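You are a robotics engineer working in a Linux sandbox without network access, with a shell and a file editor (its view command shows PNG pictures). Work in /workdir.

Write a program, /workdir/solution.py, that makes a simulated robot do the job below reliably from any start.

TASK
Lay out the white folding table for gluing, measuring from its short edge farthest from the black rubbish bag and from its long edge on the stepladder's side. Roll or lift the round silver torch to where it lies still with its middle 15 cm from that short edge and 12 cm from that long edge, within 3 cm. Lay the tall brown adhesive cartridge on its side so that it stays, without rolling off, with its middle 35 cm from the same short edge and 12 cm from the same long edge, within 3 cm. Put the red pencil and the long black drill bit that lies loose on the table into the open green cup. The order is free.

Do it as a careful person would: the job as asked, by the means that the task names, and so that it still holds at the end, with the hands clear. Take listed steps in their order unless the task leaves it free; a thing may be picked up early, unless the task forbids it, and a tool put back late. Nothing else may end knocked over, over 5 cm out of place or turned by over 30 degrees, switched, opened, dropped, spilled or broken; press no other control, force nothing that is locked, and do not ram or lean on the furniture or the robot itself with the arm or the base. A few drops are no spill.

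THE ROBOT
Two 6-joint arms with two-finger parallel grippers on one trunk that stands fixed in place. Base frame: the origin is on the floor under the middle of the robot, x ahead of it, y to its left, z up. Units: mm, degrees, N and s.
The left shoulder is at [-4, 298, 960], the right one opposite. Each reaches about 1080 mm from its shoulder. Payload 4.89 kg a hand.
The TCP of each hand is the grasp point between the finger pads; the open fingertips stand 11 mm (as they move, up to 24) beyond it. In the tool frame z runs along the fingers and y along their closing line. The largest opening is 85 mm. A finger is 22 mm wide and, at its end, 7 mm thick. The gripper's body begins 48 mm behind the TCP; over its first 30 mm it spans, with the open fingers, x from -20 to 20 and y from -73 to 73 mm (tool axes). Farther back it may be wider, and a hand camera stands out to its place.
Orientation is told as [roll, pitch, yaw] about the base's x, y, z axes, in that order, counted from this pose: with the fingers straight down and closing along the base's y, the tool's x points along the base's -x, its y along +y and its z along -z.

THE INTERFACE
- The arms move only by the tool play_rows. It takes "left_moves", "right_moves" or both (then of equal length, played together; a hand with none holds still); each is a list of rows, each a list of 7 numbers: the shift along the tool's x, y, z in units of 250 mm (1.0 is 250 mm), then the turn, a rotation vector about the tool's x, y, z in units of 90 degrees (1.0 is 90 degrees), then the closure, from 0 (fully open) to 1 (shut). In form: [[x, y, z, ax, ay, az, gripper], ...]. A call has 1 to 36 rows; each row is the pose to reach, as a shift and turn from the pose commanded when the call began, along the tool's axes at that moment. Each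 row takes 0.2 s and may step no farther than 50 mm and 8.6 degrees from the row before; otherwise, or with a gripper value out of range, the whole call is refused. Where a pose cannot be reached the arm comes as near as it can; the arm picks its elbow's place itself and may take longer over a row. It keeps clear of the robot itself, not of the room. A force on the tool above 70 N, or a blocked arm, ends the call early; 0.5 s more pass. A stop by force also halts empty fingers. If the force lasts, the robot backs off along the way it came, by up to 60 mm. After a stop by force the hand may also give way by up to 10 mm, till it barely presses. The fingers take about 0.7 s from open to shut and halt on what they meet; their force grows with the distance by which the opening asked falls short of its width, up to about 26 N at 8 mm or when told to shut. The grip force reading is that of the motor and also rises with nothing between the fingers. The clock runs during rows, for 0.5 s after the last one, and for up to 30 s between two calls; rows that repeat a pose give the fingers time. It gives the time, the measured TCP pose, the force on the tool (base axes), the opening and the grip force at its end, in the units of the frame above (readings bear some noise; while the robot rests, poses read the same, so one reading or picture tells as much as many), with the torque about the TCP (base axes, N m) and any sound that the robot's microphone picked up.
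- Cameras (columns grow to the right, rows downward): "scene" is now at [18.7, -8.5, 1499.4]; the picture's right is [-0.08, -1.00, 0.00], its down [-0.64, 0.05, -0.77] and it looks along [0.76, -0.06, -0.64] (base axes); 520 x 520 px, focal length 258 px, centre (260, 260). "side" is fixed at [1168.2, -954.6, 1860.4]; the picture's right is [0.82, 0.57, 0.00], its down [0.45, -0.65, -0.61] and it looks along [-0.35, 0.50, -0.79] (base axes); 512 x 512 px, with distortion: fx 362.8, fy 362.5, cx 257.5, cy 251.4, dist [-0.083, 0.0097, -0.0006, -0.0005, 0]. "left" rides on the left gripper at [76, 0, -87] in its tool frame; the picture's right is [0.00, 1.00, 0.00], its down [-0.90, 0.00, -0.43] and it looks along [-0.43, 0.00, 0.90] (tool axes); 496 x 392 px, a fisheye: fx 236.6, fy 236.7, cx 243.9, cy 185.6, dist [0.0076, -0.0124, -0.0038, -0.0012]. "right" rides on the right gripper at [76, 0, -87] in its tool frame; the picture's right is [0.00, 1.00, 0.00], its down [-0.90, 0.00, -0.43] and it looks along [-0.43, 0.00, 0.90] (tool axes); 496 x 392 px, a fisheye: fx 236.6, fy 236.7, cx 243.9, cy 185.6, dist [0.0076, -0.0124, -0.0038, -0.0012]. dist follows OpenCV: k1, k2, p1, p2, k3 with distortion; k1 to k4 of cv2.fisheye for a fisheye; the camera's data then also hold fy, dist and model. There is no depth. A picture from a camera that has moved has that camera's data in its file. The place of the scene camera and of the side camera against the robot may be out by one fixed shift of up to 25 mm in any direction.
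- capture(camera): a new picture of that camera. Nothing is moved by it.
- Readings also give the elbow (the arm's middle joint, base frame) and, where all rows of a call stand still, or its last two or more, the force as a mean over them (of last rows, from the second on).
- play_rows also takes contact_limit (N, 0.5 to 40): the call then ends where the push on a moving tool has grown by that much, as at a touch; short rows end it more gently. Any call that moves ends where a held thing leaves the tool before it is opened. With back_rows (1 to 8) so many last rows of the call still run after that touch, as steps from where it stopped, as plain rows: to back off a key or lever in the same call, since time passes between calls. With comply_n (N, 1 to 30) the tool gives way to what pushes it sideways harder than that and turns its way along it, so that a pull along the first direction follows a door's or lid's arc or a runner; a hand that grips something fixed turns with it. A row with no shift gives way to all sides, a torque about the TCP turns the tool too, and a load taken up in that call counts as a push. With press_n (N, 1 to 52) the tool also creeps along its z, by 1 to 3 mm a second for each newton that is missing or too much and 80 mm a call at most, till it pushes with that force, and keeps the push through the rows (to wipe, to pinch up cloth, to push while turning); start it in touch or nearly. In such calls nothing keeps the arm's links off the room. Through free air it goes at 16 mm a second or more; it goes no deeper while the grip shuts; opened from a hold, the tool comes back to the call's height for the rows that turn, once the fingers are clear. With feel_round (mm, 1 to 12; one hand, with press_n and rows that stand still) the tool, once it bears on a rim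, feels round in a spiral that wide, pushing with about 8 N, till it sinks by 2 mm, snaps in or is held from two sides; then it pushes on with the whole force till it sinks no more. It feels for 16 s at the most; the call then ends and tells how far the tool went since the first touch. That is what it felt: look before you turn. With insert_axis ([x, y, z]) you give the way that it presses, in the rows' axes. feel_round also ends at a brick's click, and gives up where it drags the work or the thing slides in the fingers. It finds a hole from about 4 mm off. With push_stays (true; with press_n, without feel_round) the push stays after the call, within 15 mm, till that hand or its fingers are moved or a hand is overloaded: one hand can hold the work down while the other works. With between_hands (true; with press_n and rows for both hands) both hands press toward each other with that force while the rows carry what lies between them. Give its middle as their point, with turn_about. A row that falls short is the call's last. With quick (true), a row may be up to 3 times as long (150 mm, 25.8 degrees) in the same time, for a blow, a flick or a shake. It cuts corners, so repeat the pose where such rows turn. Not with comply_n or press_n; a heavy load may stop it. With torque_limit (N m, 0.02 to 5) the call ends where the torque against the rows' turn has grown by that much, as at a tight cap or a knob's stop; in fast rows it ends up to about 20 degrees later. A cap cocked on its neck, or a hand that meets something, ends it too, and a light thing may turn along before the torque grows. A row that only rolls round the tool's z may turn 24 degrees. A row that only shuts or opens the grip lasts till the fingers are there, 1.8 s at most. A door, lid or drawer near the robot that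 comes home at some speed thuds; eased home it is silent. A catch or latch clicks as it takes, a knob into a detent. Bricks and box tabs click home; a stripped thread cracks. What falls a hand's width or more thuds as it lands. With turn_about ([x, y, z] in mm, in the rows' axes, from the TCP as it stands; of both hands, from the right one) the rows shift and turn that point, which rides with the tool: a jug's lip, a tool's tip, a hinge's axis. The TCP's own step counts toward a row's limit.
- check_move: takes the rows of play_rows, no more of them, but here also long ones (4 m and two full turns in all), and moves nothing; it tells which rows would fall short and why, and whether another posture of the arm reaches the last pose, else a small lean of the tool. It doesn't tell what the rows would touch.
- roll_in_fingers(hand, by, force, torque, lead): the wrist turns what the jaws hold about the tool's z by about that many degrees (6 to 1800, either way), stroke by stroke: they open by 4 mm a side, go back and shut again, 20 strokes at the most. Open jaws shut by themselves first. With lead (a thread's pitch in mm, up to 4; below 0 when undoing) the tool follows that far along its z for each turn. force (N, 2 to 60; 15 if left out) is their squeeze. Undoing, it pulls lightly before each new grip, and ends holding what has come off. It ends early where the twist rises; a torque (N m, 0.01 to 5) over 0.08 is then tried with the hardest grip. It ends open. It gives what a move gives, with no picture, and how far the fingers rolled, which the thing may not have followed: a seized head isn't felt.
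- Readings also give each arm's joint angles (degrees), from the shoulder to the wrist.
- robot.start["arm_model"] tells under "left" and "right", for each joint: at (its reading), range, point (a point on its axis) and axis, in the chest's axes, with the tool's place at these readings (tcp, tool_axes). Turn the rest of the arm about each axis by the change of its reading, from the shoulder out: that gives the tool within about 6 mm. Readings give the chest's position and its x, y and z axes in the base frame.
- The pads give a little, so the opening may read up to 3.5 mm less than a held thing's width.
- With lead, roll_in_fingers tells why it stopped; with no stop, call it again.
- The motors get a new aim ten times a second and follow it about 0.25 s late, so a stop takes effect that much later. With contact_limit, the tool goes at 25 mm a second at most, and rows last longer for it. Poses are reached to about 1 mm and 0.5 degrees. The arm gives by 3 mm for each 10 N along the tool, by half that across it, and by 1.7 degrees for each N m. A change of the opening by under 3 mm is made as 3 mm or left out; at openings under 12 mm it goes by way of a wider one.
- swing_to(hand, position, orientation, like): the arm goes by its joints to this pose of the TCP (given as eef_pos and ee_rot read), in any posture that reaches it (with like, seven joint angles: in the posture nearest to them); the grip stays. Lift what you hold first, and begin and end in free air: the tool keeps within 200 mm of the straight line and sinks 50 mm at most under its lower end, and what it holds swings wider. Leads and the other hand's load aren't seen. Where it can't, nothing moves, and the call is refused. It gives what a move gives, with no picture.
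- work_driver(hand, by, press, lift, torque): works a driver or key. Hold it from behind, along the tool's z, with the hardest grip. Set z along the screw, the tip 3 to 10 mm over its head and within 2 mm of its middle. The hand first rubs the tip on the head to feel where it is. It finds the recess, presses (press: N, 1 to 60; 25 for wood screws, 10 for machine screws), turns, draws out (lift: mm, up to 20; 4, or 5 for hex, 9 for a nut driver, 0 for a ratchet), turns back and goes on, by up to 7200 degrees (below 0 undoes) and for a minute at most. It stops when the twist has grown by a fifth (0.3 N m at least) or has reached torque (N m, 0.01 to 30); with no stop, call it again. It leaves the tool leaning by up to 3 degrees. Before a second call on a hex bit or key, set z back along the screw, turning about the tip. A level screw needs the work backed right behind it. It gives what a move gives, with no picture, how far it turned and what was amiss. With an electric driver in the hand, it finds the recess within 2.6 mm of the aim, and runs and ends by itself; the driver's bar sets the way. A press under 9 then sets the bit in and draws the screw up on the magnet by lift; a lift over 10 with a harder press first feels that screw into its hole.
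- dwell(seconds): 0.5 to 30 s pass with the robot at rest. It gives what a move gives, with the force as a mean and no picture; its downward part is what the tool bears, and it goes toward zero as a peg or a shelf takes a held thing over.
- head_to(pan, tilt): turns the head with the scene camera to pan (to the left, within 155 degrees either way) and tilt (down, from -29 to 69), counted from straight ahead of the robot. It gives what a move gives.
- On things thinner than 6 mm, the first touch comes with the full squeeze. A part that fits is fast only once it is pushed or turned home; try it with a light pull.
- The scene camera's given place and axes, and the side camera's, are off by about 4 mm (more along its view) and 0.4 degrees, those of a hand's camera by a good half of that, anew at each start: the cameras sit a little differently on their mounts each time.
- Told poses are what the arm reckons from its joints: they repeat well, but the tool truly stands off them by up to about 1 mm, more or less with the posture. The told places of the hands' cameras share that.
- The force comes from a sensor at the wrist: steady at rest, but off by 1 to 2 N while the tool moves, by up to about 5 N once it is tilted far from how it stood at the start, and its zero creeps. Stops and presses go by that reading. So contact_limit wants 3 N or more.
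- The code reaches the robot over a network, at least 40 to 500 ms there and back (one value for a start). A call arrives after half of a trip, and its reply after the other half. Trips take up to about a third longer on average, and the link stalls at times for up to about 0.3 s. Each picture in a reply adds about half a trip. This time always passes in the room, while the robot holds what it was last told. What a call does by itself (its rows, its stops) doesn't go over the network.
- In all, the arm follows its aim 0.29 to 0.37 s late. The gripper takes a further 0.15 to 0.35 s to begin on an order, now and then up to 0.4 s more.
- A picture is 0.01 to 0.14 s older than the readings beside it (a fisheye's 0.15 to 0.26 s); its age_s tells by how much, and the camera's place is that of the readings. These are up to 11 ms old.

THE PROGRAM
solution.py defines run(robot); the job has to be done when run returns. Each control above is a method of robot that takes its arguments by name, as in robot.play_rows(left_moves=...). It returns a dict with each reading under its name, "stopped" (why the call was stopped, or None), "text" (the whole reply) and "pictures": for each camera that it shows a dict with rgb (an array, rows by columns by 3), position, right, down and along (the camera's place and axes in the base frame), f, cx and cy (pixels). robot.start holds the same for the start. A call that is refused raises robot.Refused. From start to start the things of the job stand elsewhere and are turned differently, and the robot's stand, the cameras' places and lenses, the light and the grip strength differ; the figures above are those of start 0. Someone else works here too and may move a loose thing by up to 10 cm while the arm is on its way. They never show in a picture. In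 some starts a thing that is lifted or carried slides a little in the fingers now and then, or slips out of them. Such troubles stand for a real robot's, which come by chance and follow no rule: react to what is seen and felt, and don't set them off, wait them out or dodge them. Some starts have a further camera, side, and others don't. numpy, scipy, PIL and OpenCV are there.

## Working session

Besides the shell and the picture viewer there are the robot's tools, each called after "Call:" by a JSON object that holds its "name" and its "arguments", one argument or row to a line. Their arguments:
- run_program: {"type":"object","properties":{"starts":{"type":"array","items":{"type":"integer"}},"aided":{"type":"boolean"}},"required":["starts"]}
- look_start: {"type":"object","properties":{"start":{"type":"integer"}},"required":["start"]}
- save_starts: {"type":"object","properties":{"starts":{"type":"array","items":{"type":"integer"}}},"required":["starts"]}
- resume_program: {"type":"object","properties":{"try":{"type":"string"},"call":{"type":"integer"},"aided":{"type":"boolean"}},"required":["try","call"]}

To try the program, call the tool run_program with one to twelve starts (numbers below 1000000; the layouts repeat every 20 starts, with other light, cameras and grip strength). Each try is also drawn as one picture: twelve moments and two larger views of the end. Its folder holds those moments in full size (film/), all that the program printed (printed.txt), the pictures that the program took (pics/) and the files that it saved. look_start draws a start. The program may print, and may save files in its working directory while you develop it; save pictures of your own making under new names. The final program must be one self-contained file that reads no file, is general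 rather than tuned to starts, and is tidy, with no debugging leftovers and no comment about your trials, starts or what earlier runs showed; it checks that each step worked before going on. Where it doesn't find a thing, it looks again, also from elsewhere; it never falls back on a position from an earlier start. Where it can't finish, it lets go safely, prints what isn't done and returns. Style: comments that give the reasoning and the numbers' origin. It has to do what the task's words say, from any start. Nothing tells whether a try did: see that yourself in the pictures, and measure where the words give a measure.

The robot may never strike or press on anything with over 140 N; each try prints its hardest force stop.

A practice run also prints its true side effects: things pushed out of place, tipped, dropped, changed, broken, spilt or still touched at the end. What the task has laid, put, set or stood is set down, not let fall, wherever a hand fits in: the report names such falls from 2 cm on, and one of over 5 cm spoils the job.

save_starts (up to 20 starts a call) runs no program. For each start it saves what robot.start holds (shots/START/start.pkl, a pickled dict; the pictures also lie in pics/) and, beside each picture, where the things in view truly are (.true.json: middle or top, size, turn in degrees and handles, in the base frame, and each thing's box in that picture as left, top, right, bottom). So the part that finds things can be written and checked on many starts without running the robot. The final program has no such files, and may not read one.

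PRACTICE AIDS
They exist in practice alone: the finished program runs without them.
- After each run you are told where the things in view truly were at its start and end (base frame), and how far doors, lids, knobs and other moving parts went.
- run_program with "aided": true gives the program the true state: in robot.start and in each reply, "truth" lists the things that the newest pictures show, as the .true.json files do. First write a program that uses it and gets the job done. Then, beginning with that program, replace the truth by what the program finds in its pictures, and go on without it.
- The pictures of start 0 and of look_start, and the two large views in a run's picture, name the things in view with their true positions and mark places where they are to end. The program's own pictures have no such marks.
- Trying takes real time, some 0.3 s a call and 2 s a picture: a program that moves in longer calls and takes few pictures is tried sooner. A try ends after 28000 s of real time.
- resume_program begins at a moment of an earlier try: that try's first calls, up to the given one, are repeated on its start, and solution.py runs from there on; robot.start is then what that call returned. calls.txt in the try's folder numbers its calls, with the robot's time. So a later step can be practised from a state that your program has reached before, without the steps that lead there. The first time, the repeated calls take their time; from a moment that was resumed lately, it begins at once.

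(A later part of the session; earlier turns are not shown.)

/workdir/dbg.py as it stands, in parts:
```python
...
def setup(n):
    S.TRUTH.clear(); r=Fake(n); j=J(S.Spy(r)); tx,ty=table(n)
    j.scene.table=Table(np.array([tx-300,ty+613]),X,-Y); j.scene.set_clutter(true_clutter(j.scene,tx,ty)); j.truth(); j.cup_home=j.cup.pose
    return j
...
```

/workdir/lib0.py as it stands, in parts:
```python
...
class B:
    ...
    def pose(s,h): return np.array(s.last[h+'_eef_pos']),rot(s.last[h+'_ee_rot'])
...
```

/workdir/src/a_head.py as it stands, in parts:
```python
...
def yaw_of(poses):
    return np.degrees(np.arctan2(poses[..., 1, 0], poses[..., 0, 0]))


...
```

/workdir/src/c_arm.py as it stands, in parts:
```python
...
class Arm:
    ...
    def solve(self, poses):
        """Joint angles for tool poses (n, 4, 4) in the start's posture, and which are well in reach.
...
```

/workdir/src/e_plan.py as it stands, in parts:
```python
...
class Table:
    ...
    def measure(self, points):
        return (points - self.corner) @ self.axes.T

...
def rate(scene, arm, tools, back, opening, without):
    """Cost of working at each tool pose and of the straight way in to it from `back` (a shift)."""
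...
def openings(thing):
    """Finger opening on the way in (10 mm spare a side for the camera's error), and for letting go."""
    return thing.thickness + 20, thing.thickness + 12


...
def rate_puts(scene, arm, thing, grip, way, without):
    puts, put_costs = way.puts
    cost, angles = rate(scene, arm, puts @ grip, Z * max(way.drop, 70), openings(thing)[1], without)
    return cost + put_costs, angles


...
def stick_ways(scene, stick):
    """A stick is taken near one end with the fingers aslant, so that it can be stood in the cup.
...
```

```bash
cd /workdir; cat src/f_job.py src/z_aided.py
```

```text
# ---------------------------------------------------------------------------------- the job

class NoRoom(Setback):
    """No clear way was found; nothing is held and nothing has changed on the table."""


class Job:
    def __init__(self, robot):
        self.robot = robot
        self.arms = [Arm(robot, "left"), Arm(robot, "right")]
        self.scene = Scene()
        self.torch, self.cartridge, self.pencil, self.bit, self.cup = self.scene.things.values()
        self.in_cup = []
        self.cup_home = None

    # ---- moving

    def rest_pose(self, arm):
        """Before the arm's own shoulder, short of the table and above all that stands on it."""
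        return upright(430, arm.points[0, 1] * 1.15, TOP + 350, 0) @ DOWN

    def travel(self, arm, goal, opening):
        """Brings an empty hand to a pose, once the other hand is out of the way."""
        for other in self.arms:
            if other is not arm and gap(other.pose, self.rest_pose(other))[0] > 20:
                self.fly(other, self.rest_pose(other), 85)
        self.fly(arm, goal, opening)

    def fly(self, arm, goal, opening):
        route = find_route(self.scene, arm, arm.pose, goal, max(opening, arm.asked))
        if route is None:
            raise NoRoom(f"no clear way for the {arm.side} hand")
        arm.asked = opening
        if arm.play(route) or gap(arm.pose, goal)[0] > 5:
            raise Setback(f"the {arm.side} hand did not get to where it was sent")

    def holds(self, arm, thing):
        return abs(arm.opening - thing.thickness) < 2 + thing.thickness / 8

    def pick_up(self, thing, make_plan):
        """Goes to the thing, looks at it once more from just before it, and closes the fingers on it."""
        for _ in range(4):
            plan = make_plan()
            if plan is None:
                raise NoRoom(f"no clear way to handle the {thing.name}")
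            arm, planned = plan.arm, thing.pose
            self.travel(arm, shift(plan.back) @ plan.tool, openings(thing)[0])
            self.glance(arm, thing)
            moved, turned = gap(planned, thing.pose)
            if moved < 12 and turned < 8:
                break
        else:
            raise Setback(f"the {thing.name} is never where it was last seen")
        tool = thing.pose @ np.linalg.inv(planned) @ plan.tool
        arm.line(shift(plan.back * 0.8) @ tool, 15)
        if arm.line(tool, 15, contact_limit=5) and gap(arm.pose, tool)[0] > 3:
            arm.line(shift(plan.back) @ tool, 20)
            raise Setback(f"the fingers met something on the way to the {thing.name}")
        arm.grip(0)
        if not self.holds(arm, thing):
            arm.grip(openings(thing)[0])
            arm.line(shift(plan.back) @ tool, 20)
            raise Setback(f"the fingers did not close on the {thing.name}")
        return plan

    def handle(self, thing, make_plan):
        """Picks a thing up, carries it and sets it down."""
        riders = [(stick, np.linalg.inv(self.cup.pose) @ stick.pose) for stick in self.in_cup
                  if thing is self.cup and stick.pose is not None]
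        plan = self.pick_up(thing, make_plan)
        arm, without = plan.arm, [thing] + [stick for stick, _ in riders]
        goal = plan.put @ plan.grip
        route = find_route(self.scene, arm, arm.pose, shift(Z * plan.drop) @ goal, thing.thickness,
                           cargo_of(thing, plan.grip), without, lift=min(plan.drop, 20))
        if route is None:
            arm.grip(openings(thing)[0])
            arm.line(shift(plan.back) @ arm.pose, 20)
            raise NoRoom(f"no clear way to carry the {thing.name}")
        stopped = arm.play(route)
        if not self.holds(arm, thing):
            thing.pose = None
            raise Setback(f"the {thing.name} slipped out of the fingers")
        if stopped:
            raise Setback(f"the {thing.name} could not be carried on")
        if thing in (self.pencil, self.bit):
            planned = self.cup.pose
            self.glance(arm, self.cup)
            goal = self.cup.pose @ np.linalg.inv(planned) @ goal
            arm.line(shift(Z * plan.drop) @ goal, 15)
        arm.line(shift(Z * 8) @ goal, 15, contact_limit=5)
        arm.line(shift(Z * (0 if thing in (self.pencil, self.bit) else -4)) @ goal, 2, contact_limit=3)
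        thing.pose = arm.pose @ np.linalg.inv(plan.grip)
        for stick, inside in riders:
            stick.pose = thing.pose @ inside
        arm.grip(openings(thing)[1])
        arm.line(shift(Z * max(plan.drop, 70)) @ goal, 15)
        self.inspect(thing)

    # ---- the steps

    def put_in_cup(self, stick):
        self.handle(stick, lambda: plan_handling(self.scene, self.arms, stick, stick_ways(self.scene, stick)))
        self.in_cup.append(stick)

    def lay_torch(self):
        self.handle(self.torch, lambda: plan_handling(self.scene, self.arms, self.torch, torch_ways(self.scene)))

    def cartridge_puts(self):
        """Poses for the cartridge that leave the cup a place near its own, with the cost of both."""
        loose = (self.cup, self.cartridge, *self.in_cup)
        poses, costs = cheapest(*usable(self.scene, self.cartridge, *goal_poses(self.scene, self.cartridge), loose, 0.0), 1500)
        balls = carry_balls(poses, self.cartridge.balls)
        best = np.full(len(poses), np.inf)
        for end, end_cost in zip(*cup_end_poses(self.scene, self.cup_home, loose)):
            local = (balls[..., :3] - end[:3, 3]) @ end[:3, :3]
            clear = (self.cup.outside(local) - balls[..., 3]).min(-1)
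            best = np.minimum(best, end_cost + crowding(clear, -4.0))
        return poses[np.isfinite(best)], (costs + best)[np.isfinite(best)]

    def plan_cartridge(self, puts):
        """A plan with the cup where it stands now."""
        poses, costs = puts
        clear = np.min([self.cup.distance(carry_balls(shift(Z * up) @ poses, self.cartridge.balls)[..., :3])
                        - self.cartridge.balls[:, 3] for up in (0, 40)], (0, 2))
        good = (clear > 6) & (costs < costs.min() + 40)
        return plan_handling(self.scene, self.arms, self.cartridge,
                             cartridge_ways(self.scene, (poses[good], costs[good] + crowding(clear[good]) / 2)))

    def lay_cartridge(self):
        """Moves the cup aside first where that makes the work much roomier."""
        puts = self.cartridge_puts()
        loose = (self.cup, *self.in_cup)
        free = plan_handling(self.scene, self.arms, self.cartridge, cartridge_ways(self.scene, puts), loose)
        if free is None:
            raise NoRoom("no clear way to handle the cartridge")
        direct = self.plan_cartridge(puts)
        if direct is None or direct.cost > free.cost + 70:
            self.move_cup(lambda: self.cup_parking(free))
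        self.handle(self.cartridge, lambda: self.plan_cartridge(puts))

    def cup_parking(self, plan):
        """Places for the cup that keep it clear of a plan for the cartridge."""
        tools = np.stack([shift(plan.back * s) @ plan.tool for s in (0, 0.5, 1)]
                         + [shift(Z * up) @ plan.put @ plan.grip for up in (0, 30, 60)])
        swept = np.concatenate([plan.arm.balls(tools, plan.arm.solve(tools)[0], openings(self.cartridge)[1]).reshape(-1, 4),
                                carry_balls(tools[3:], cargo_of(self.cartridge, plan.grip)).reshape(-1, 4)])
        poses, distance, angle = cup_poses(self.scene, self.cup_home, 160, (-15, 0, 15), 8.0)
        clear = np.array([(self.cup.distance(swept[:, :3], pose) - swept[:, 3]).min() for pose in poses])
        # Within its allowed shift it need not be brought back afterwards.
        costs = crowding(clear, 8.0) + distance / 5 + angle / 3 + 25 * (distance > CUP_SHIFT)
        return usable(self.scene, self.cup, poses, costs, self.in_cup, 4.0)

    def move_cup(self, make_puts):
        self.handle(self.cup, lambda: plan_handling(
            self.scene, self.arms, self.cup, cup_ways(self.scene, make_puts()),
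            [s for s in self.in_cup if False]))

    def return_cup(self):
        self.move_cup(lambda: cup_end_poses(self.scene, self.cup_home, (self.cup, *self.in_cup)))

    def miss(self, rod):
        if rod.pose is None or rod.standing:
            return np.inf
        return np.linalg.norm(self.scene.table.measure(rod.pose[:3, 3])[:2] - GOALS[rod.name])

    def open_steps(self):
        steps = []
        for stick in (self.pencil, self.bit):
            if stick not in self.in_cup:
                steps.append((f"putting the {stick.name} into the cup", lambda stick=stick: self.put_in_cup(stick)))
        if self.miss(self.torch) > GOAL_CHECK:
            steps.append(("laying the torch", self.lay_torch))
        if self.miss(self.cartridge) > GOAL_CHECK:
            steps.append(("laying the cartridge", self.lay_cartridge))
        else:
            moved, turned = gap(self.cup.pose, self.cup_home)
            if moved > CUP_SHIFT + 4 or turned > CUP_TURN + 4:
                steps.append(("putting the cup back", self.return_cup))
        return steps

    def work(self):
        self.survey()
        self.cup_home = self.cup.pose
        for _ in range(14):
            steps = self.open_steps()
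            if not steps:
                break
            for name, step in steps:
                try:
                    print(name)
                    step()
                    break
                except NoRoom as trouble:
                    print(trouble)
                except Setback as trouble:
                    print(trouble)
                    self.recover()
                    break
            else:
                break
        for arm in self.arms:
            self.fly(arm, self.rest_pose(arm), 85)
        print("not done:", [name for name, _ in self.open_steps()])


def run(robot):
    Job(robot).work()


# ---- development only
import pickle, time
LOG=[]; TRUTH={}; NAMES={'torch':'torch','adhesive cartridge':'cartridge','carpenter pencil':'pencil','twist drill bit':'bit','green parts cup':'cup'}
class Spy:
    def __init__(s,r): s.r=r; s.start=r.start; s.Refused=r.Refused; s.n=0; s.seen={}; s.note(r.start,'start'); s.last=r.start
    def note(s,r,what):
        for t in r.get('truth',[]):
            n=t['name']
            if n in NAMES or n in('water bottle','impact driver','plinth clip pack','folding table'):
                c=t.get('centre',t.get('top')); TRUTH[n]=t
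                if n in s.seen and np.linalg.norm(np.subtract(c,s.seen[n]))>4: print('      moved',n,s.seen[n],'->',c,t['yaw'],t.get('tilt'))
                if n not in s.seen or np.linalg.norm(np.subtract(c,s.seen[n]))>4: s.seen[n]=c
    def __getattr__(s,name):
        def f(**kw):
            r=getattr(s.r,name)(**kw); s.n+=1
            if name=='play_rows':
                h='left' if 'left_moves' in kw else 'right'; s.last=r
                extra=[l[:110] for l in r['text'].split('\n') if not l.startswith(('left_','right_','chest','head','clock','left joints','right joints'))]
                print(f"   #{s.n} {r['clock']} {h} {len(kw[h+'_moves'])}r",r[h+'_eef_pos'],r[h+'_ee_rot'],'F',r[h+'_wrist_force'],'o',r[h+'_opening'],kw.get('contact_limit',''),extra or '')
            if name=='capture':
                print(f"   #{s.n} capture {kw['camera']} pic {len(LOG)}")
                LOG.append(dict(camera=kw['camera'],picture=r['pictures'][kw['camera']],truth=r.get('truth'),opening=s.last.get(kw['camera']+'_opening'),tag=TAG[0],call=s.n))
            s.note(r,name)
            return r
        return f
TAG=['']
def true_pose(t,thing,old=None):
    c=np.array(t['centre'],float)
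    if thing.name=='cup':
        y=t['yaw']
        if old is not None: y=yaw_of(old)+wrap(y-yaw_of(old),90)
        return upright(c[0],c[1],TOP,y)
    if thing.name=='cartridge':
        if t['tilt']<20: return shift([c[0],c[1],TOP+142.5])@turn(Y,-90)
        return upright(c[0],c[1],TOP+thing.rest,t['yaw']-90)
    if t['foot_top_z'][1]>TOP+60 and thing.name in('pencil','bit'):
        return shift(c)@turn(Z,t['yaw'])@turn(Y,t['tilt']) if thing.name=='pencil' else None
    return upright(c[0],c[1],TOP+thing.rest,t['yaw'])
def true_clutter(scene,tx,ty):
    u,v=np.meshgrid(np.arange(-60,661,4.),np.arange(-60,1287,4.),indexing='ij'); P=scene.table.point(u,v)[...,:2]-(tx,ty)
    H=np.zeros(u.shape)
    for c,sz,yaw,h in [((-54,302),(210,42),1,26),((-24,350),(210,42),3,26),((-34,325),(210,42),9,52),((-184,-35),(200,34),6,9),((-179,-75),(200,34),9,9),((-139,-190),(190,70),22,32),((-164,-350),(112,76),10,70),((-150,-348),(170,62),10,222),((136,485),(150,100),12,140),((180,110),(150,190),5,65),((130,-190),(320,260),0,90),((200,-420),(200,120),20,260)]:
        a=np.radians(yaw); d=P-c; H=np.where((np.abs(d@[np.cos(a),np.sin(a)])<sz[0]/2)&(np.abs(d@[-np.sin(a),np.cos(a)])<sz[1]/2),np.maximum(H,h),H)
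    r=np.linalg.norm(P-(-14,-15),axis=-1); H=np.where(r<36,190,H); H=np.where(r<18,246,H)
    return H
class Aided(Job):
    def truth(s):
        for n,k in NAMES.items():
            if n in TRUTH: t=s.scene.things[k]; t.pose=true_pose(TRUTH[n],t,t.pose)
    def snap(s,arm,tag): TAG[0]=tag; s.robot.capture(camera=arm.side)
    def survey(s):
        for a in s.arms:
            a.line(upright(480,300 if a.side=='left' else -450,1230,0)@turn(Y,-15)@DOWN,35)
        for a in s.arms: s.snap(a,'ready')
        s.snap(type('A',(),{'side':'scene'}),'ready')
        t=TRUTH.get('folding table'); 
        if t: tx,ty=t['top'][:2]
        else: b=TRUTH['water bottle']['centre']; tx,ty=b[0]+14,b[1]+15
        s.scene.table=T=Table(np.array([tx-300,ty+613]),X,-Y); s.scene.set_clutter(true_clutter(s.scene,tx,ty)); s.truth()
        cam=np.array([76,0,-87.])
        for a,vs in zip(s.arms,((80,200,320,440,560),(1120,1000,880,760,640))):
            for row,(u,pitch,yaw) in enumerate(((-40,-10,0),(90,-18,0))):
                for v in (vs if row==0 else vs[::-1]):
                    R=turn(Z,yaw)@turn(Y,pitch)@DOWN; p=shift(T.point(u,v,400)-R[:3,:3]@cam)@R
                    if a.solve(p[None])[1][0]: s.travel(a,p,85); s.snap(a,f'row{row}')
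        s.truth()
    def glance(s,arm,thing): s.snap(arm,'glance '+thing.name); s.truth()
    def inspect(s,thing):
        s.truth()
        c=(s.cup if thing.name in('pencil','bit') else thing).pose[:3,3]
        R=turn(Y,-12)@DOWN; p=shift([c[0]-45,c[1],TOP+280]-R[:3,:3]@[76,0,-87.])@R
        for a in sorted(s.arms,key=lambda a:gap(a.pose,p)[0]):
            if a.solve(p[None])[1][0]:
                try: s.travel(a,p,85); s.snap(a,'inspect '+thing.name); break
                except NoRoom as e: print(e)
        s.truth()
    def recover(s):
        for a in s.arms: a.line(shift(Z*60)@a.pose,20); s.fly(a,s.rest_pose(a),85)
        s.snap(type('A',(),{'side':'scene'}),'recover'); s.truth()
_ph=plan_handling
def plan_handling(scene,arms,thing,ways,without=()):
    t=time.process_time(); p=_ph(scene,arms,thing,ways,without)
    if p is None: print('  plan',thing.name,None)
    else: print('  plan',thing.name,p.arm.side,'cost %.0f'%p.cost,'grip',p.grip[:3,3].round(),p.grip[:3,2].round(2),'cam',p.grip[2,0].round(2),'toolz',p.tool[:3,2].round(2),'put',scene.table.measure(p.put[:3,3]).round(),p.put[:3,0].round(2),'toolz',(p.put@p.grip)[:3,2].round(2),'%.1fs'%(time.process_time()-t))
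    return p
def run(robot):
    try: Aided(Spy(robot)).work()
    finally: pickle.dump(LOG,open('log.pkl','wb'))
```

View /workdir/start0/pics/000_scene.png

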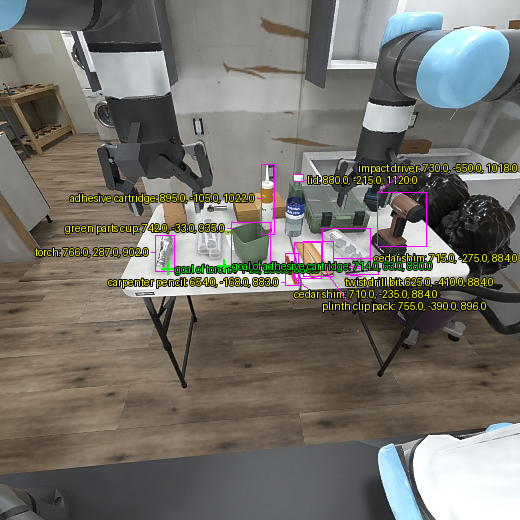

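View /workdir/start0/pics/000_side.png

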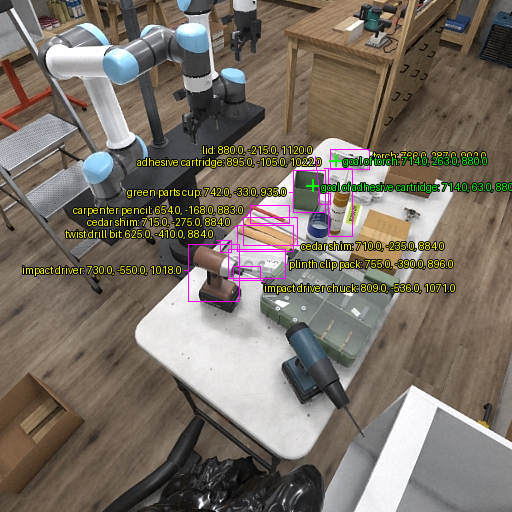

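```bash
cd /workdir; cat dbg.py fake.py geo.py pm.py; cat summ.py; python summ.py 2>/dev/null | head -60
```

```text
import sys; sys.argv=['x']
from fake import *
from solution import *
import solution
def setup(n):
    S.TRUTH.clear(); r=Fake(n); j=J(S.Spy(r)); tx,ty=table(n)
    j.scene.table=Table(np.array([tx-300,ty+613]),X,-Y); j.scene.set_clutter(true_clutter(j.scene,tx,ty)); j.truth(); j.cup_home=j.cup.pose
    return j
if __name__=='__main__':
  for n in range(20):
    j=setup(n); print('==',n)
    for st in (j.bit,j.pencil):
        p=solution.plan_handling(j.scene,j.arms,st,stick_ways(j.scene,st))
# kinematic stand-in for the robot, to exercise the planner offline
import sys,pickle,json,glob,numpy as np,time
import solution as S
from geo import truth,table
from scipy.spatial.transform import Rotation as Rot
class Fake:
    class Refused(Exception): pass
    def __init__(s,n):
        s.start=pickle.load(open(f'shots/{n}/start.pkl','rb')); s.st=dict(s.start); s.arms={h:S.Arm(s,h) for h in('left','right')}
        t=truth(n); tx,ty=table(n); t['folding table']={'name':'folding table','top':[tx,ty,880],'yaw':0}
        s.start['truth']=list(t.values()); s.t=0
    def play_rows(s,left_moves=None,right_moves=None,**kw):
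        h='left' if left_moves else 'right'; rows=np.array(left_moves or right_moves); a=s.arms[h]
        assert len(rows)<=36
        P=S.shift(rows[:,:3]*250); P[:,:3,:3]=Rot.from_rotvec(rows[:,3:6]*90,degrees=True).as_matrix(); P=a.pose@P
        for p,q in zip([a.pose,*P],P): d,an=S.gap(p,q); assert d<=50 and an<=8.6,(d,an)
        a.pose=P[-1]; s.t+=.2*len(rows)+.7
        s.st[h+'_eef_pos']=a.pose[:3,3].round(1).tolist(); s.st[h+'_ee_rot']=Rot.from_matrix((a.pose@S.DOWN)[:3,:3]).as_euler('xyz',degrees=True).round(1).tolist(); s.st[h+'_opening']=85*(1-rows[-1,6]); s.st['clock']=round(s.t)
        return dict(s.st,text='')
class J(S.Aided):
    def snap(s,*a): pass
    def holds(s,*a): return True
    def truth(s):
        if s.torch.pose is None: S.Aided.truth(s)
    def inspect(s,thing):
        if thing.name=='bit': thing.pose=None
        elif thing.name!='pencil': thing.pose=S.upright(*thing.pose[:2,3],S.TOP+getattr(thing,'rest',0),S.yaw_of(thing.pose))
        if thing.name!='bit': S.Aided.inspect(s,thing)
for n in map(int,sys.argv[1:]):
    print('=====',n); t=time.time(); S.TRUTH.clear(); r=Fake(n); J(S.Spy(r)).work(); print('cpu %.0f sim %.0f'%(time.time()-t,r.t))
import numpy as np, cv2, pickle, json, glob
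def project(p, P):
    P=np.asarray(P,float); d=P-np.asarray(p['position'])
    x=d@np.asarray(p['right']); y=d@np.asarray(p['down']); z=d@np.asarray(p['along'])
    m=p.get('model'); fy=p.get('fy',p['f'])
    if m=='fisheye':
        r=np.hypot(x,y); t=np.arctan2(r,z); k=p['dist']; t2=t*t
        s=t*(1+t2*(k[0]+t2*(k[1]+t2*(k[2]+t2*k[3]))))/np.maximum(r,1e-9)
        u,v=x*s,y*s
        u=np.where(t>1.25,1e3,u)
    else:
        z=np.maximum(z,1e-6);u,v=x/z,y/z
        if m=='radial':
            k1,k2,p1,p2,k3=p['dist']; r2=u*u+v*v; g=1+r2*(k1+r2*(k2+r2*k3))
            u,v=u*g+2*p1*u*v+p2*(r2+2*u*u), v*g+p1*(r2+2*v*v)+2*p2*u*v
    return np.stack([u*p['f']+p['cx'],v*fy+p['cy']],-1)
def ortho(p,x0,x1,y0,y1,z,res):
    xs=np.arange(x1,x0,-res); ys=np.arange(y1,y0,-res)
    X,Y=np.meshgrid(xs,ys,indexing='ij')
    uv=project(p,np.stack([X,Y,np.full_like(X,z,dtype=float)],-1)).astype(np.float32)
    return cv2.remap(p['rgb'],uv[...,0],uv[...,1],cv2.INTER_CUBIC)
def truth(s):
    th={}
    for f in glob.glob(f'shots/{s}/pics/*.true.json'):
        for t in json.load(open(f))['things']: th[t['name']]=t
    return th
TAB={2:(844,-100),3:(844,-200),13:(894,-150),14:(844,-150),16:(894,-150)}
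def table(s):
    t=truth(s)
    return tuple(t['folding table']['top'][:2]) if 'folding table' in t else TAB[s%20]
import sys,glob,cv2,numpy as np
# montage of a run's pictures: pm.py rundir out ncols scale [patterns]
run,out,n,sc=sys.argv[1],sys.argv[2],int(sys.argv[3]),float(sys.argv[4])
fs=[f for p in sys.argv[5:] for f in sorted(glob.glob(f'{run}/pics/{p}*.png'))]
ims=[]
for f in fs:
    im=cv2.imread(f); 
    if im.shape[0]!=392: im=cv2.resize(im,(496,496))[60:452]
    im=cv2.resize(im,None,fx=sc,fy=sc,interpolation=cv2.INTER_CUBIC if sc>1 else cv2.INTER_AREA)
    cv2.putText(im,f.split('/')[-1][:-4],(5,18),0,0.55,(0,255,255),2); ims.append(im)
while len(ims)%n: ims.append(ims[0]*0)
cv2.imwrite(out,np.vstack([np.hstack(ims[i:i+n]) for i in range(0,len(ims),n)]))
import pickle, json, glob, sys
for s in sorted(int(p.split('/')[1]) for p in glob.glob('shots/*')):
    d=pickle.load(open(f'shots/{s}/start.pkl','rb'))
    th={}
    for f in glob.glob(f'shots/{s}/pics/*.true.json'):
        for t in json.load(open(f))['things']:
            key=t['name']+str(t.get('centre',t.get('top')))
            th[key]=t
    print('==',s,list(d['pictures']),'L',d['left_eef_pos'],d['left_ee_rot'],'R',d['right_eef_pos'],d['right_ee_rot'],d['chest position'],d['head pan, tilt'], d['pictures']['scene']['position'], d['pictures']['scene']['f'],d['pictures']['left']['f'])
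    for k,t in sorted(th.items()):
        if 'size' in t: print('    ',t['name'],t.get('centre',t.get('top')),t['size'],t['yaw'],t.get('tilt'))
== 0 ['scene', 'right', 'left', 'side'] L [373.2, 106.6, 1296.8] [0.0, -0.1, 0.0] R [490.0, -272.0, 1223.5] [0.1, 0.0, 0.0] [0.2, -0.2, 960.1] [-4.7, 40.0] [  18.7   -8.5 1499.4] 258.0 236.6
     adhesive cartridge [895.0, -105.0, 1022.0] [48.0, 48.0, 285.0] -74.0 0
     carpenter pencil [654.0, -168.0, 883.0] [145.0, 14.0, 7.0] 4.0 0
     cedar shim [710.0, -235.0, 884.0] [200.0, 34.0, 9.0] 6.0 0
     cedar shim [715.0, -275.0, 884.0] [200.0, 34.0, 9.0] 9.0 0
     folding table [894.0, -200.0, 880.0] [1147.0, 540.0] -90.0 None
     green parts cup [742.0, -33.0, 935.0] [105.0, 105.0, 110.0] -156.0 0
     impact driver [730.0, -550.0, 1018.0] [124.0, 62.0, 164.0] 10.0 180
     lid [880.0, -215.0, 1120.0] [33.0, 33.0, 13.0] -115.0 0
     plinth clip pack [755.0, -390.0, 896.0] [190.0, 70.0, 32.0] 22.0 0
     torch [766.0, 287.0, 902.0] [167.0, 44.0, 44.0] 0.0 0
     twist drill bit [625.0, -410.0, 884.0] [120.0, 8.0, 8.0] -86.0 0
== 1 ['scene', 'right', 'left', 'side'] L [446.2, 159.6, 1230.6] [-0.1, -0.1, 0.0] R [358.8, -147.2, 1301.8] [0.2, 0.1, 0.0] [0.0, 0.2, 960.0] [-3.3, 25.3] [  29.5   -6.7 1527.9] 198.3 236.6
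     adhesive cartridge [877.0, -115.0, 1022.0] [48.0, 48.0, 285.0] -135.0 0
     carpenter pencil [628.0, -19.0, 883.0] [145.0, 14.0, 7.0] -105.0 0
     folding table [894.0, -200.0, 880.0] [1147.0, 540.0] -90.0 None
     green parts cup [729.0, -50.0, 935.0] [105.0, 105.0, 110.0] 92.0 0
     torch [743.0, 338.0, 902.0] [167.0, 44.0, 44.0] 0.0 0
     twist drill bit [618.0, -449.0, 884.0] [120.0, 8.0, 8.0] 97.0 0
== 2 ['scene', 'right', 'left', 'side'] L [450.4, 149.0, 1214.3] [-0.1, 0.0, 0.0] R [452.8, -143.4, 1221.2] [0.0, -0.2, 0.0] [0.1, -0.0, 960.0] [-6.1, 35.9] [  22.2  -11.6 1507.2] 212.6 236.6
     adhesive cartridge [817.0, -9.0, 1022.0] [48.0, 48.0, 285.0] 176.0 0
     cam fitting [610.0, 70.0, 890.0] [15.0, 15.0, 12.0] 2.0 0
     cam fitting [612.0, 39.0, 890.0] [15.0, 15.0, 12.0] 7.0 0
     carpenter pencil [688.0, -64.0, 883.0] [145.0, 14.0, 7.0] -20.0 0
     cedar shim [660.0, -135.0, 884.0] [200.0, 34.0, 9.0] 6.0 0
     cedar shim [665.0, -175.0, 884.0] [200.0, 34.0, 9.0] 9.0 0
     green parts cup [596.0, 53.0, 935.0] [105.0, 105.0, 110.0] 5.0 0
     impact driver [680.0, -450.0, 1018.0] [124.0, 62.0, 164.0] 10.0 180
     lid [830.0, -115.0, 1120.0] [33.0, 33.0, 13.0] -115.0 0
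     plinth clip pack [705.0, -290.0, 896.0] [190.0, 70.0, 32.0] 22.0 0
     torch [698.0, 420.0, 902.0] [167.0, 44.0, 44.0] 0.0 0
     twist drill bit [573.0, -425.0, 884.0] [120.0, 8.0, 8.0] 61.0 0
     water bottle [830.0, -115.0, 1001.0] [72.0, 72.0, 243.0] -115.0 0
== 3 ['scene', 'right', 'left', 'side'] L [435.9, 186.6, 1234.8] [-0.1, 0.0, 0.0] R [516.7, -302.2, 1241.0] [0.0, 0.0, 0.0] [-0.0, -0.1, 960.0] [-11.8, 39.7] [  17.2  -21.7 1500. ] 201.3 236.6
     adhesive cartridge [850.0, -101.0, 1022.0] [48.0, 48.0, 285.0] -164.0 0
     carpenter pencil [688.0, -164.0, 883.0] [145.0, 14.0, 7.0] -20.0 0
     cedar shim [660.0, -235.0, 884.0] [200.0, 34.0, 9.0] 6.0 0
     cedar shim [665.0, -275.0, 884.0] [200.0, 34.0, 9.0] 9.0 0
     green parts cup [685.0, 1.0, 935.0] [105.0, 105.0, 110.0] 180.0 0
     impact driver [680.0, -550.0, 1018.0] [124.0, 62.0, 164.0] 10.0 180
     lid [830.0, -215.0, 1120.0] [33.0, 33.0, 13.0] -115.0 0
     plinth clip pack [705.0, -390.0, 896.0] [190.0, 70.0, 32.0] 22.0 0
     torch [668.0, 228.0, 902.0] [167.0, 44.0, 44.0] 0.0 0
     twist drill bit [566.0, -447.0, 884.0] [120.0, 8.0, 8.0] 101.0 0
     water bottle [830.0, -215.0, 1001.0] [72.0, 72.0, 243.0] -115.0 0
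== 4 ['scene', 'right', 'left', 'side'] L [421.7, 217.0, 1253.2] [0.0, 0.0, 0.0] R [358.7, -147.1, 1301.5] [0.2, 0.1, 0.0] [0.0, -0.0, 960.0] [-11.2, 39.9] [  17.2  -20.4 1499.7] 264.3 236.6
     adhesive cartridge [778.0, -111.0, 1022.0] [48.0, 48.0, 285.0] 115.0 0
     carpenter pencil [641.0, -183.0, 883.0] [145.0, 14.0, 7.0] -176.0 0
     folding table [844.0, -200.0, 880.0] [1147.0, 540.0] -90.0 None
     green parts cup [603.0, 43.0, 935.0] [105.0, 105.0, 110.0] -89.0 0
     torch [668.0, 360.0, 902.0] [167.0, 44.0, 44.0] 0.0 0
     twist drill bit [575.0, -410.0, 884.0] [120.0, 8.0, 8.0] -86.0 0
== 5 ['scene', 'right', 'left', 'side'] L [360.7, 142.6, 1290.5] [0.0, 0.0, 0.0] R [434.9, -189.5, 1263.4] [0.0, 0.0, 0.0] [-0.1, 0.1, 960.0] [-7.5, 42.1] [  16.   -13.5 1495.6] 201.3 236.6
     adhesive cartridge [918.0, -114.0, 1022.0] [48.0, 48.0, 285.0] 88.0 0
     carpenter pencil [690.0, -177.0, 883.0] [145.0, 14.0, 7.0] 3.0 0
     folding table [894.0, -200.0, 880.0] [1147.0, 540.0] -90.0 None
     green parts cup [689.0, -14.0, 935.0] [105.0, 105.0, 110.0] 86.0 0
     torch [754.0, 258.0, 902.0] [167.0, 44.0, 44.0] 0.0 0
     twist drill bit [625.0, -410.0, 884.0] [120.0, 8.0, 8.0] -86.0 0
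== 6 ['scene', 'right', 'left', 'side'] L [454.1, 136.7, 1239.7] [0.0, 0.0, 0.0] R [497.1, -259.2, 1240.9] [0.0, 0.0, 0.0] [-0.0, -0.1, 960.1] [-4.8, 43.1] [  15.6   -8.6 1493.9] 206.9 236.6
```

```bash
cd /workdir; cat src/a_head.py src/b_things.py src/c_arm.py src/e_plan.py src/f_job.py src/z_aided.py > solution.py; cat > t.py <<'E'
from dbg import *
for n in (2,8,16,17,18,11,12,14,15):
    j=setup(n); T=j.scene.table; print('==',n,{k:(T.measure(t.pose[:3,3])[:2].round().tolist(),round(float(yaw_of(t.pose)))) for k,t in j.scene.things.items()})
    st=j.pencil
    for way in stick_ways(j.scene,st):
        for arm in j.arms:
            tools=(way.picks[0][None]@way.grips[0][:,None]).reshape(-1,4,4)
            c,a=rate(j.scene,arm,tools,np.tile(90*Z,(len(tools),1)),openings(st)[0],(st,))
            ok=arm.solve(tools)[1]
            pc=[rate_puts(j.scene,arm,st,g,way,(st,))[0].min() for g in way.grips[0]]
            print(arm.side,len(way.puts[0]),'ik',ok.astype(int),'pick',c.round(),'put',np.round(pc))
E
python t.py
```

```text
== 2 {'torch': ([154.0, 93.0], 0), 'cartridge': ([273.0, 522.0], 0), 'pencil': ([144.0, 577.0], -20), 'bit': ([29.0, 938.0], 61), 'cup': ([52.0, 460.0], 5)}
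left 120 ik [1 0 1 0 1 0 1 0 1 0] pick [inf inf inf inf inf inf inf inf inf inf] put [5. 5. 5. 5. 5. 5. 5. 5. 5. 5.]
right 120 ik [1 1 1 1 1 1 1 1 1 1] pick [inf inf inf inf inf inf inf inf inf inf] put [9. 5. 5. 5. 5. 5. 5. 5. 5. 5.]
left 120 ik [1 0 0 0 0 0 0 0 0 0] pick [inf inf inf inf inf inf inf inf inf inf] put [ 9. 13.  8.  8.  6.  6.  6.  6.  6.  6.]
right 120 ik [1 1 1 1 1 1 0 0 0 0] pick [inf inf inf inf inf inf inf inf inf inf] put [ 9. 14.  8.  8.  6.  6.  6.  6.  6.  6.]
== 8 {'torch': ([193.0, 122.0], 0), 'cartridge': ([296.0, 514.0], 0), 'pencil': ([144.0, 577.0], -20), 'bit': ([31.0, 823.0], -86), 'cup': ([74.0, 446.0], 101)}
left 120 ik [1 1 1 1 1 1 1 1 1 1] pick [inf inf inf inf inf inf inf inf inf inf] put [5. 5. 5. 5. 5. 5. 5. 5. 5. 5.]
right 120 ik [1 1 1 1 1 1 1 1 1 1] pick [inf inf inf inf inf inf inf inf inf inf] put [5. 5. 5. 5. 5. 5. 5. 5. 5. 5.]
left 120 ik [0 0 0 0 0 0 0 0 0 0] pick [inf inf inf inf inf inf inf inf inf inf] put [ 9. 13.  8.  8.  6.  6.  6.  6.  6.  6.]
right 120 ik [1 1 1 1 1 1 0 0 0 0] pick [inf inf inf inf inf inf inf inf inf inf] put [ 9. 13.  8.  8.  6.  6.  6.  6.  6.  6.]
== 16 {'torch': ([170.0, 81.0], 0), 'cartridge': ([323.0, 515.0], 0), 'pencil': ([144.0, 577.0], -20), 'bit': ([40.0, 1014.0], 96), 'cup': ([111.0, 464.0], -24)}
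left 120 ik [1 1 1 1 1 1 1 1 1 0] pick [inf inf inf inf inf inf inf inf inf inf] put [5. 5. 5. 5. 5. 5. 5. 5. 5. 5.]
right 120 ik [1 1 1 1 1 1 1 1 1 1] pick [inf inf inf inf inf inf inf inf inf inf] put [5. 5. 5. 5. 5. 5. 5. 5. 5. 5.]
left 120 ik [0 0 0 0 0 0 0 0 0 0] pick [inf inf inf inf inf inf inf inf inf inf] put [ 9. 13.  8.  8.  6.  6.  6.  6.  6.  6.]
right 120 ik [1 1 1 1 1 1 0 0 0 0] pick [inf inf inf inf inf inf inf inf inf inf] put [ 9. 13.  8.  8.  6.  6.  6.  6.  6.  6.]
== 17 {'torch': ([157.0, 92.0], 0), 'cartridge': ([329.0, 516.0], 0), 'pencil': ([144.0, 577.0], -20), 'bit': ([31.0, 823.0], -86), 'cup': ([52.0, 475.0], 93)}
left 120 ik [1 1 1 1 1 1 1 1 1 0] pick [inf inf inf inf inf inf inf inf inf inf] put [5. 5. 5. 5. 5. 5. 5. 5. 5. 5.]
right 120 ik [1 1 1 1 1 1 1 1 1 1] pick [inf inf inf inf inf inf inf inf inf inf] put [5. 5. 5. 5. 5. 5. 5. 5. 5. 5.]
left 120 ik [0 0 0 0 0 0 0 0 0 0] pick [inf inf inf inf inf inf inf inf inf inf] put [ 9. 13.  8.  8.  6.  6.  6.  6.  6.  6.]
right 120 ik [1 1 1 1 1 1 0 0 0 0] pick [inf inf inf inf inf inf inf inf inf inf] put [ 9. 13.  8.  8.  6.  6.  6.  6.  6.  6.]
== 18 {'torch': ([206.0, 122.0], 0), 'cartridge': ([322.0, 504.0], 0), 'pencil': ([144.0, 577.0], -20), 'bit': ([31.0, 823.0], -86), 'cup': ([47.0, 460.0], -89)}
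left 120 ik [1 1 1 1 1 1 1 1 1 1] pick [inf inf inf inf inf inf inf inf inf inf] put [9. 5. 5. 5. 5. 5. 5. 5. 5. 5.]
right 120 ik [1 1 1 1 1 1 1 1 1 1] pick [inf inf inf inf inf inf inf inf inf inf] put [5. 5. 5. 5. 5. 5. 5. 5. 5. 5.]
left 120 ik [0 0 0 0 0 0 0 0 0 0] pick [inf inf inf inf inf inf inf inf inf inf] put [ 9. 14.  8.  8.  6.  6.  6.  6.  6.  6.]
right 120 ik [1 1 1 1 1 1 0 0 0 0] pick [inf inf inf inf inf inf inf inf inf inf] put [ 9. 13.  8.  8.  6.  6.  6.  6.  6.  6.]
== 11 {'torch': ([237.0, 45.0], 0), 'cartridge': ([330.0, 537.0], 0), 'pencil': ([144.0, 577.0], -20), 'bit': ([37.0, 860.0], 95), 'cup': ([159.0, 441.0], -113)}
left 120 ik [1 1 1 1 1 1 1 1 1 1] pick [17. 17. 15. 15.  7.  7.  0.  0. inf  0.] put [5. 5. 5. 5. 5. 5. 5. 5. 5. 5.]
right 120 ik [1 1 1 1 1 1 1 1 1 1] pick [17. 17. 15. 15.  7.  7.  0.  0. inf  0.] put [13.  5.  9.  5.  5.  5.  5.  5.  5.  5.]
left 120 ik [0 0 0 0 0 0 0 0 0 0] pick [inf inf inf inf inf inf inf inf inf inf] put [ 9. 13.  8.  8.  6.  6.  6.  6.  6.  6.]
right 120 ik [1 1 1 1 1 1 0 0 0 0] pick [inf inf inf inf inf inf inf inf inf inf] put [ 9. 17.  8. 12.  6.  6.  6.  6.  6.  6.]
== 12 {'torch': ([174.0, 109.0], 0), 'cartridge': ([314.0, 514.0], 0), 'pencil': ([186.0, 543.0], -177), 'bit': ([23.0, 913.0], 83), 'cup': ([64.0, 446.0], 74)}
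left 120 ik [0 0 0 0 0 0 0 0 0 0] pick [inf inf inf inf inf inf inf inf inf inf] put [5. 5. 5. 5. 5. 5. 5. 5. 5. 5.]
right 120 ik [0 1 0 1 0 0 0 0 0 0] pick [inf inf inf inf inf inf inf inf inf inf] put [5. 5. 5. 5. 5. 5. 5. 5. 5. 5.]
left 120 ik [1 1 1 1 1 1 1 1 1 1] pick [58. 58. inf inf inf inf inf inf inf inf] put [ 9. 13.  8.  8.  6.  6.  6.  6.  6.  6.]
right 120 ik [1 1 1 1 1 1 1 1 0 1] pick [58. 58. inf inf inf inf inf inf inf inf] put [ 9. 13.  8.  8.  6.  6.  6.  6.  6.  6.]
== 14 {'torch': ([215.0, 131.0], 0), 'cartridge': ([331.0, 520.0], 0), 'pencil': ([58.0, 538.0], 5), 'bit': ([101.0, 1036.0], -4), 'cup': ([125.0, 441.0], -176)}
left 120 ik [1 1 1 1 1 1 1 1 1 1] pick [ 0. 22.  0.  0.  0.  0.  0.  0. inf  0.] put [9. 5. 5. 5. 5. 5. 5. 5. 5. 5.]
right 120 ik [1 1 1 1 1 1 1 1 1 1] pick [ 0. 22.  0.  0.  0.  0.  0.  0. inf  0.] put [5. 5. 5. 5. 5. 5. 5. 5. 5. 5.]
left 120 ik [1 1 1 1 1 1 0 0 0 0] pick [inf inf inf inf inf inf inf inf inf inf] put [ 9. 14.  8.  8.  6.  6.  6.  6.  6.  6.]
right 120 ik [1 1 1 1 1 1 1 0 0 0] pick [inf inf inf inf inf inf inf inf inf inf] put [ 9. 13.  8.  8.  6.  6.  6.  6.  6.  6.]
== 15 {'torch': ([171.0, 154.0], 0), 'cartridge': ([326.0, 517.0], 0), 'pencil': ([144.0, 577.0], -20), 'bit': ([31.0, 823.0], -86), 'cup': ([113.0, 433.0], -72)}
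left 120 ik [1 1 1 1 1 1 1 1 1 1] pick [inf inf inf inf inf inf inf inf inf 56.] put [5. 5. 5. 5. 5. 5. 5. 5. 5. 5.]
right 120 ik [1 1 1 1 1 1 1 1 1 1] pick [inf inf inf inf inf inf inf inf inf 56.] put [5. 5. 5. 5. 5. 5. 5. 5. 5. 5.]
left 120 ik [0 0 0 0 0 0 0 0 0 0] pick [inf inf inf inf inf inf inf inf inf inf] put [ 9. 13.  8.  8.  6.  6.  6.  6.  6.  6.]
right 120 ik [1 1 1 1 1 1 0 0 0 0] pick [inf inf inf inf inf inf inf inf inf inf] put [ 9. 13.  8.  8.  6.  6.  6.  6.  6.  6.]
```

```bash
cd /workdir; ls v runs runs/*; sed -n 1,40p runs/004_start0/printed.txt | cut -c1-220
```

```text
runs:
002_start4
003_start0
004_start0

runs/002_start4:
calls.txt
film
film.png
log.pkl
pics
printed.txt
solution.py

runs/003_start0:
calls.txt
film
film.png
log.pkl
pics
printed.txt
solution.py

runs/004_start0:
calls.txt
film
film.png
log.pkl
pics
printed.txt
solution.py

v:
a.png
b.png
c.png
 left 2.7 to [ 450.  420. 1250.] err [-0.8  0.5  0.1] [0.2 0.  0. ] F [0.2, 0.2, 0.3] T [-0.04, 0.01, 0.02] open 85.3 0.0 q [-20.3, -14.6, 0.0, 86.7, 72.0, 89.8, -20.4] None []
 right 4.9 to [ 654. -168. 1083.] err [-0.1  0.4 -0.5] [0.3 0.2 0.1] F [-0.1, -0.3, 0.5] T [0.05, -0.03, 0.0] open 30.4 0.0 q [11.1, 19.5, 0.0, 75.7, 95.0, 90.3, 7.2] None []
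    carpenter pencil [654.0, -168.0, 883.0] 4.0 0 [880.0, 887.0]
 right 7.8 to [ 586.3 -172.7  967.3] err [-0.8 -0.4 -0.4] [ 0.  -0.1 -0.1] F [1.3, 0.0, 0.9] T [-0.01, 0.21, 0.0] open 30.4 0.0 q [14.8, 10.4, 0.0, 127.2, 177.2, 97.0, 8.2] None []
    carpenter pencil [654.0, -168.0, 883.0] 4.0 0 [880.0, 887.0]
 right 9.9 to [ 586.3 -172.7  915.3] err [ 0.1 -0.3 -0.4] [ 0.  -0.1 -0.1] F [1.2, 0.4, 1.4] T [-0.06, 0.22, -0.05] open 30.4 0.1 q [14.8, 17.5, 0.0, 129.4, 186.5, 97.0, 8.2] None []
 right 12.6 to [ 586.3 -172.7  901.3] err [ 0.1 -0.3  3.5] [ 0.1 -0.1 -0.1] F [1.7, 0.8, 2.3] T [-0.09, 0.31, -0.09] open 30.4 0.0 q [14.8, 19.1, 0.0, 129.7, 188.3, 97.1, 8.2] stopped in row 8 (right hand): the force on 
 right 14.4 to [ 586.4 -173.   904.8] err [0.1 0.  0. ] [-0.1  0.1 -0. ] F [1.4, 0.6, 1.9] T [-0.06, 0.29, -0.08] open 30.4 0.0 q [14.8, 19.1, 0.0, 129.7, 188.3, 97.0, 8.2] None []
 right 15.6 to [ 586.3 -172.7  907.3] err [ 0.1 -0.4 -0.4] [-0.1  0.1 -0. ] F [1.4, 0.3, 1.0] T [-0.03, 0.23, -0.06] open 30.4 0.1 q [14.8, 18.8, 0.0, 129.7, 187.9, 97.0, 8.2] None []
 right 17.8 to [ 586.3 -172.7  907.3] err [ 0.1 -0.4 -0.4] [-0.1  0.1 -0. ] F [1.2, 0.4, 1.2] T [-0.04, 0.22, -0.07] open 14.1 26.0 q [14.8, 18.8, 0.0, 129.7, 187.9, 97.0, 8.2] None []
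    carpenter pencil [655.0, -168.0, 884.0] 4.0 0 [880.0, 887.0]
 right 19.3 to [ 586.3 -172.7  932.3] err [-0.1 -0.3 -0.1] [-0.1  0.1 -0. ] F [1.4, 0.8, 0.6] T [-0.09, 0.2, -0.12] open 14.1 26.2 q [14.8, 15.1, 0.0, 128.8, 183.3, 97.0, 8.2] None []
    carpenter pencil [654.0, -168.0, 909.0] 4.0 0 [905.0, 912.0]
 right 22.3 to [ 586.3 -172.7 1107.3] err [ 0.2 -0.3  0.1] [-0.1  0.1 -0. ] F [1.5, 0.4, 1.3] T [-0.05, 0.27, -0.06] open 14.1 26.4 q [14.8, -2.4, 0.0, 115.7, 152.8, 97.0, 8.2] None []
    carpenter pencil [654.0, -168.0, 1084.0] 4.0 0 [1080.0, 1088.0]
 right 25.4 to [ 743.7  -31.6 1159.8] err [-41.8 -37.9 -15. ] [  0.3 -19.1  10.1] F [0.3, 0.4, -0.5] T [-0.05, 0.05, 0.0] open 14.1 25.5 q [20.5, 56.1, 0.0, 2.3, 43.9, 97.1, -9.1] None ['right hand out of reach, approach
    carpenter pencil [721.0, -65.0, 1076.0] 24.0 56 [1014.0, 1138.0]
 right 29.6 to [ 743.7  -31.6 1029.8] err [ 0.1 -0.2  0.5] [0. 0. 0.] F [-0.4, 0.3, 0.3] T [-0.06, -0.02, 0.01] open 14.1 25.5 q [21.9, 60.3, 0.0, 12.3, 58.0, 96.8, -7.7] None []
    carpenter pencil [759.0, -29.0, 958.0] 23.0 61 [893.0, 1024.0]
    green parts cup [752.0, -30.0, 935.0] -152.0 0 [880.0, 990.0]
 right 32.4 to [ 743.7  -31.6 1029.8] err [ 0.2 -0.3  0.5] [0. 0. 0.] F [-0.4, 0.7, 0.2] T [-0.1, -0.05, 0.02] open 30.0 0.1 q [21.9, 60.3, 0.0, 12.3, 57.9, 96.8, -7.7] None []
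    carpenter pencil [750.0, -36.0, 942.0] 25.0 50 [884.0, 1000.0]
    green parts cup [752.0, -30.0, 935.0] -152.0 0 [880.0, 990.0]
 right 33.8 to [ 743.7  -31.6 1179.8] err [  -1.    -0.8 -132.5] [-0.  -0.3  0. ] F [-0.2, 0.1, -0.1] T [-0.02, -0.02, -0.02] open 30.0 0.0 q [21.9, 64.4, 0.0, 1.4, 51.4, 96.8, -7.7] None ['right hand out of reach, appro
    carpenter pencil [750.0, -36.0, 942.0] 25.0 50 [884.0, 1000.0]
    green parts cup [752.0, -30.0, 935.0] -152.0 0 [880.0, 990.0]
 right 38.2 to [ 600. -300. 1200.] err [1.  0.9 0.5] [-0.  -0.1 -0.1] F [0.0, 0.1, 0.4] T [-0.02, 0.0, -0.02] open 30.0 0.1 q [-1.4, 6.8, 0.0, 74.3, 81.1, 89.9, -61.5] None []
 right 40.2 to [ 625. -410. 1084.] err [0.7 0.1 1.1] [-0.2  0.1 -0.1] F [0.0, 0.2, 1.1] T [-0.02, 0.02, -0.01] open 30.0 0.1 q [-12.6, 8.5, 0.0, 89.3, 97.6, 90.2, -106.7] None []
    twist drill bit [625.0, -410.0, 884.0] -86.0 0 [880.0, 888.0]
 right 42.8 to [ 628.9 -465.2  967.3] err [0.6 0.2 0.8] [ 0.3 -0.  -0.2] F [0.2, -0.1, 2.4] T [-0.2, -0.01, 0.03] open 30.0 0.0 q [-31.7, 20.8, 0.0, 93.4, 88.3, 58.3, -133.2] None []
    twist drill bit [625.0, -410.0, 884.0] -86.0 0 [880.0, 888.0]
 right 45.8 to [ 628.9 -465.2  915.3] err [ 0.  -0.6  0.5] [ 0.1  0.1 -0. ] F [2.1, -1.1, 1.4] T [0.01, 0.21, 0.17] open 30.0 0.0 q [-31.7, 24.0, 0.0, 97.1, 95.2, 58.6, -133.1] None []
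 right 48.3 to [ 628.9 -465.2  901.3] err [ 0.3 -1.   3.6] [-0.   0.1  0. ] F [2.0, -0.7, 2.7] T [-0.1, 0.2, 0.14] open 30.0 0.0 q [-31.7, 24.8, 0.0, 97.7, 96.6, 58.6, -133.1] stopped in row 7 (right hand): the force on 
 right 50.0 to [ 629.2 -466.2  904.9] err [0. 0. 0.] [ 0.1  0.1 -0. ] F [1.8, -0.9, 2.3] T [-0.1, 0.17, 0.14] open 30.0 0.1 q [-31.7, 24.8, 0.0, 97.7, 96.6, 58.6, -133.1] None []
 right 51.2 to [ 628.9 -465.2  907.3] err [ 0.4  0.3 -0. ] [ 0.1  0.1 -0. ] F [2.0, -1.0, 1.3] T [0.01, 0.19, 0.12] open 30.0 0.1 q [-31.6, 24.6, 0.0, 97.7, 96.5, 58.6, -133.0] None []
 right 53.5 to [ 628.9 -465.2  907.3] err [-0.5 -0.  -0. ] [ 0.1  0.1 -0. ] F [2.0, -1.0, 1.7] T [-0.03, 0.2, 0.15] open 7.6 25.9 q [-31.7, 24.5, 0.0, 97.8, 96.5, 58.6, -133.1] None []
    twist drill bit [625.0, -410.0, 884.0] -86.0 0 [880.0, 888.0]
 right 55.0 to [ 628.9 -465.2  932.3] err [-0.4  0.2  0.6] [ 0.1  0.1 -0. ] F [2.2, -1.1, 0.8] T [0.01, 0.21, 0.13] open 7.6 26.1 q [-31.7, 22.8, 0.0, 96.1, 93.0, 58.6, -133.0] None []
    twist drill bit [625.0, -410.0, 910.0] -86.0 0 [906.0, 914.0]
 right 58.1 to [ 628.9 -465.2 1107.3] err [-0.4  0.1  0.1] [0.  0.1 0. ] F [2.1, -1.2, 0.4] T [0.04, 0.23, 0.15] open 7.6 25.6 q [-31.7, 16.0, 0.0, 78.6, 68.7, 58.6, -133.0] None []
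```

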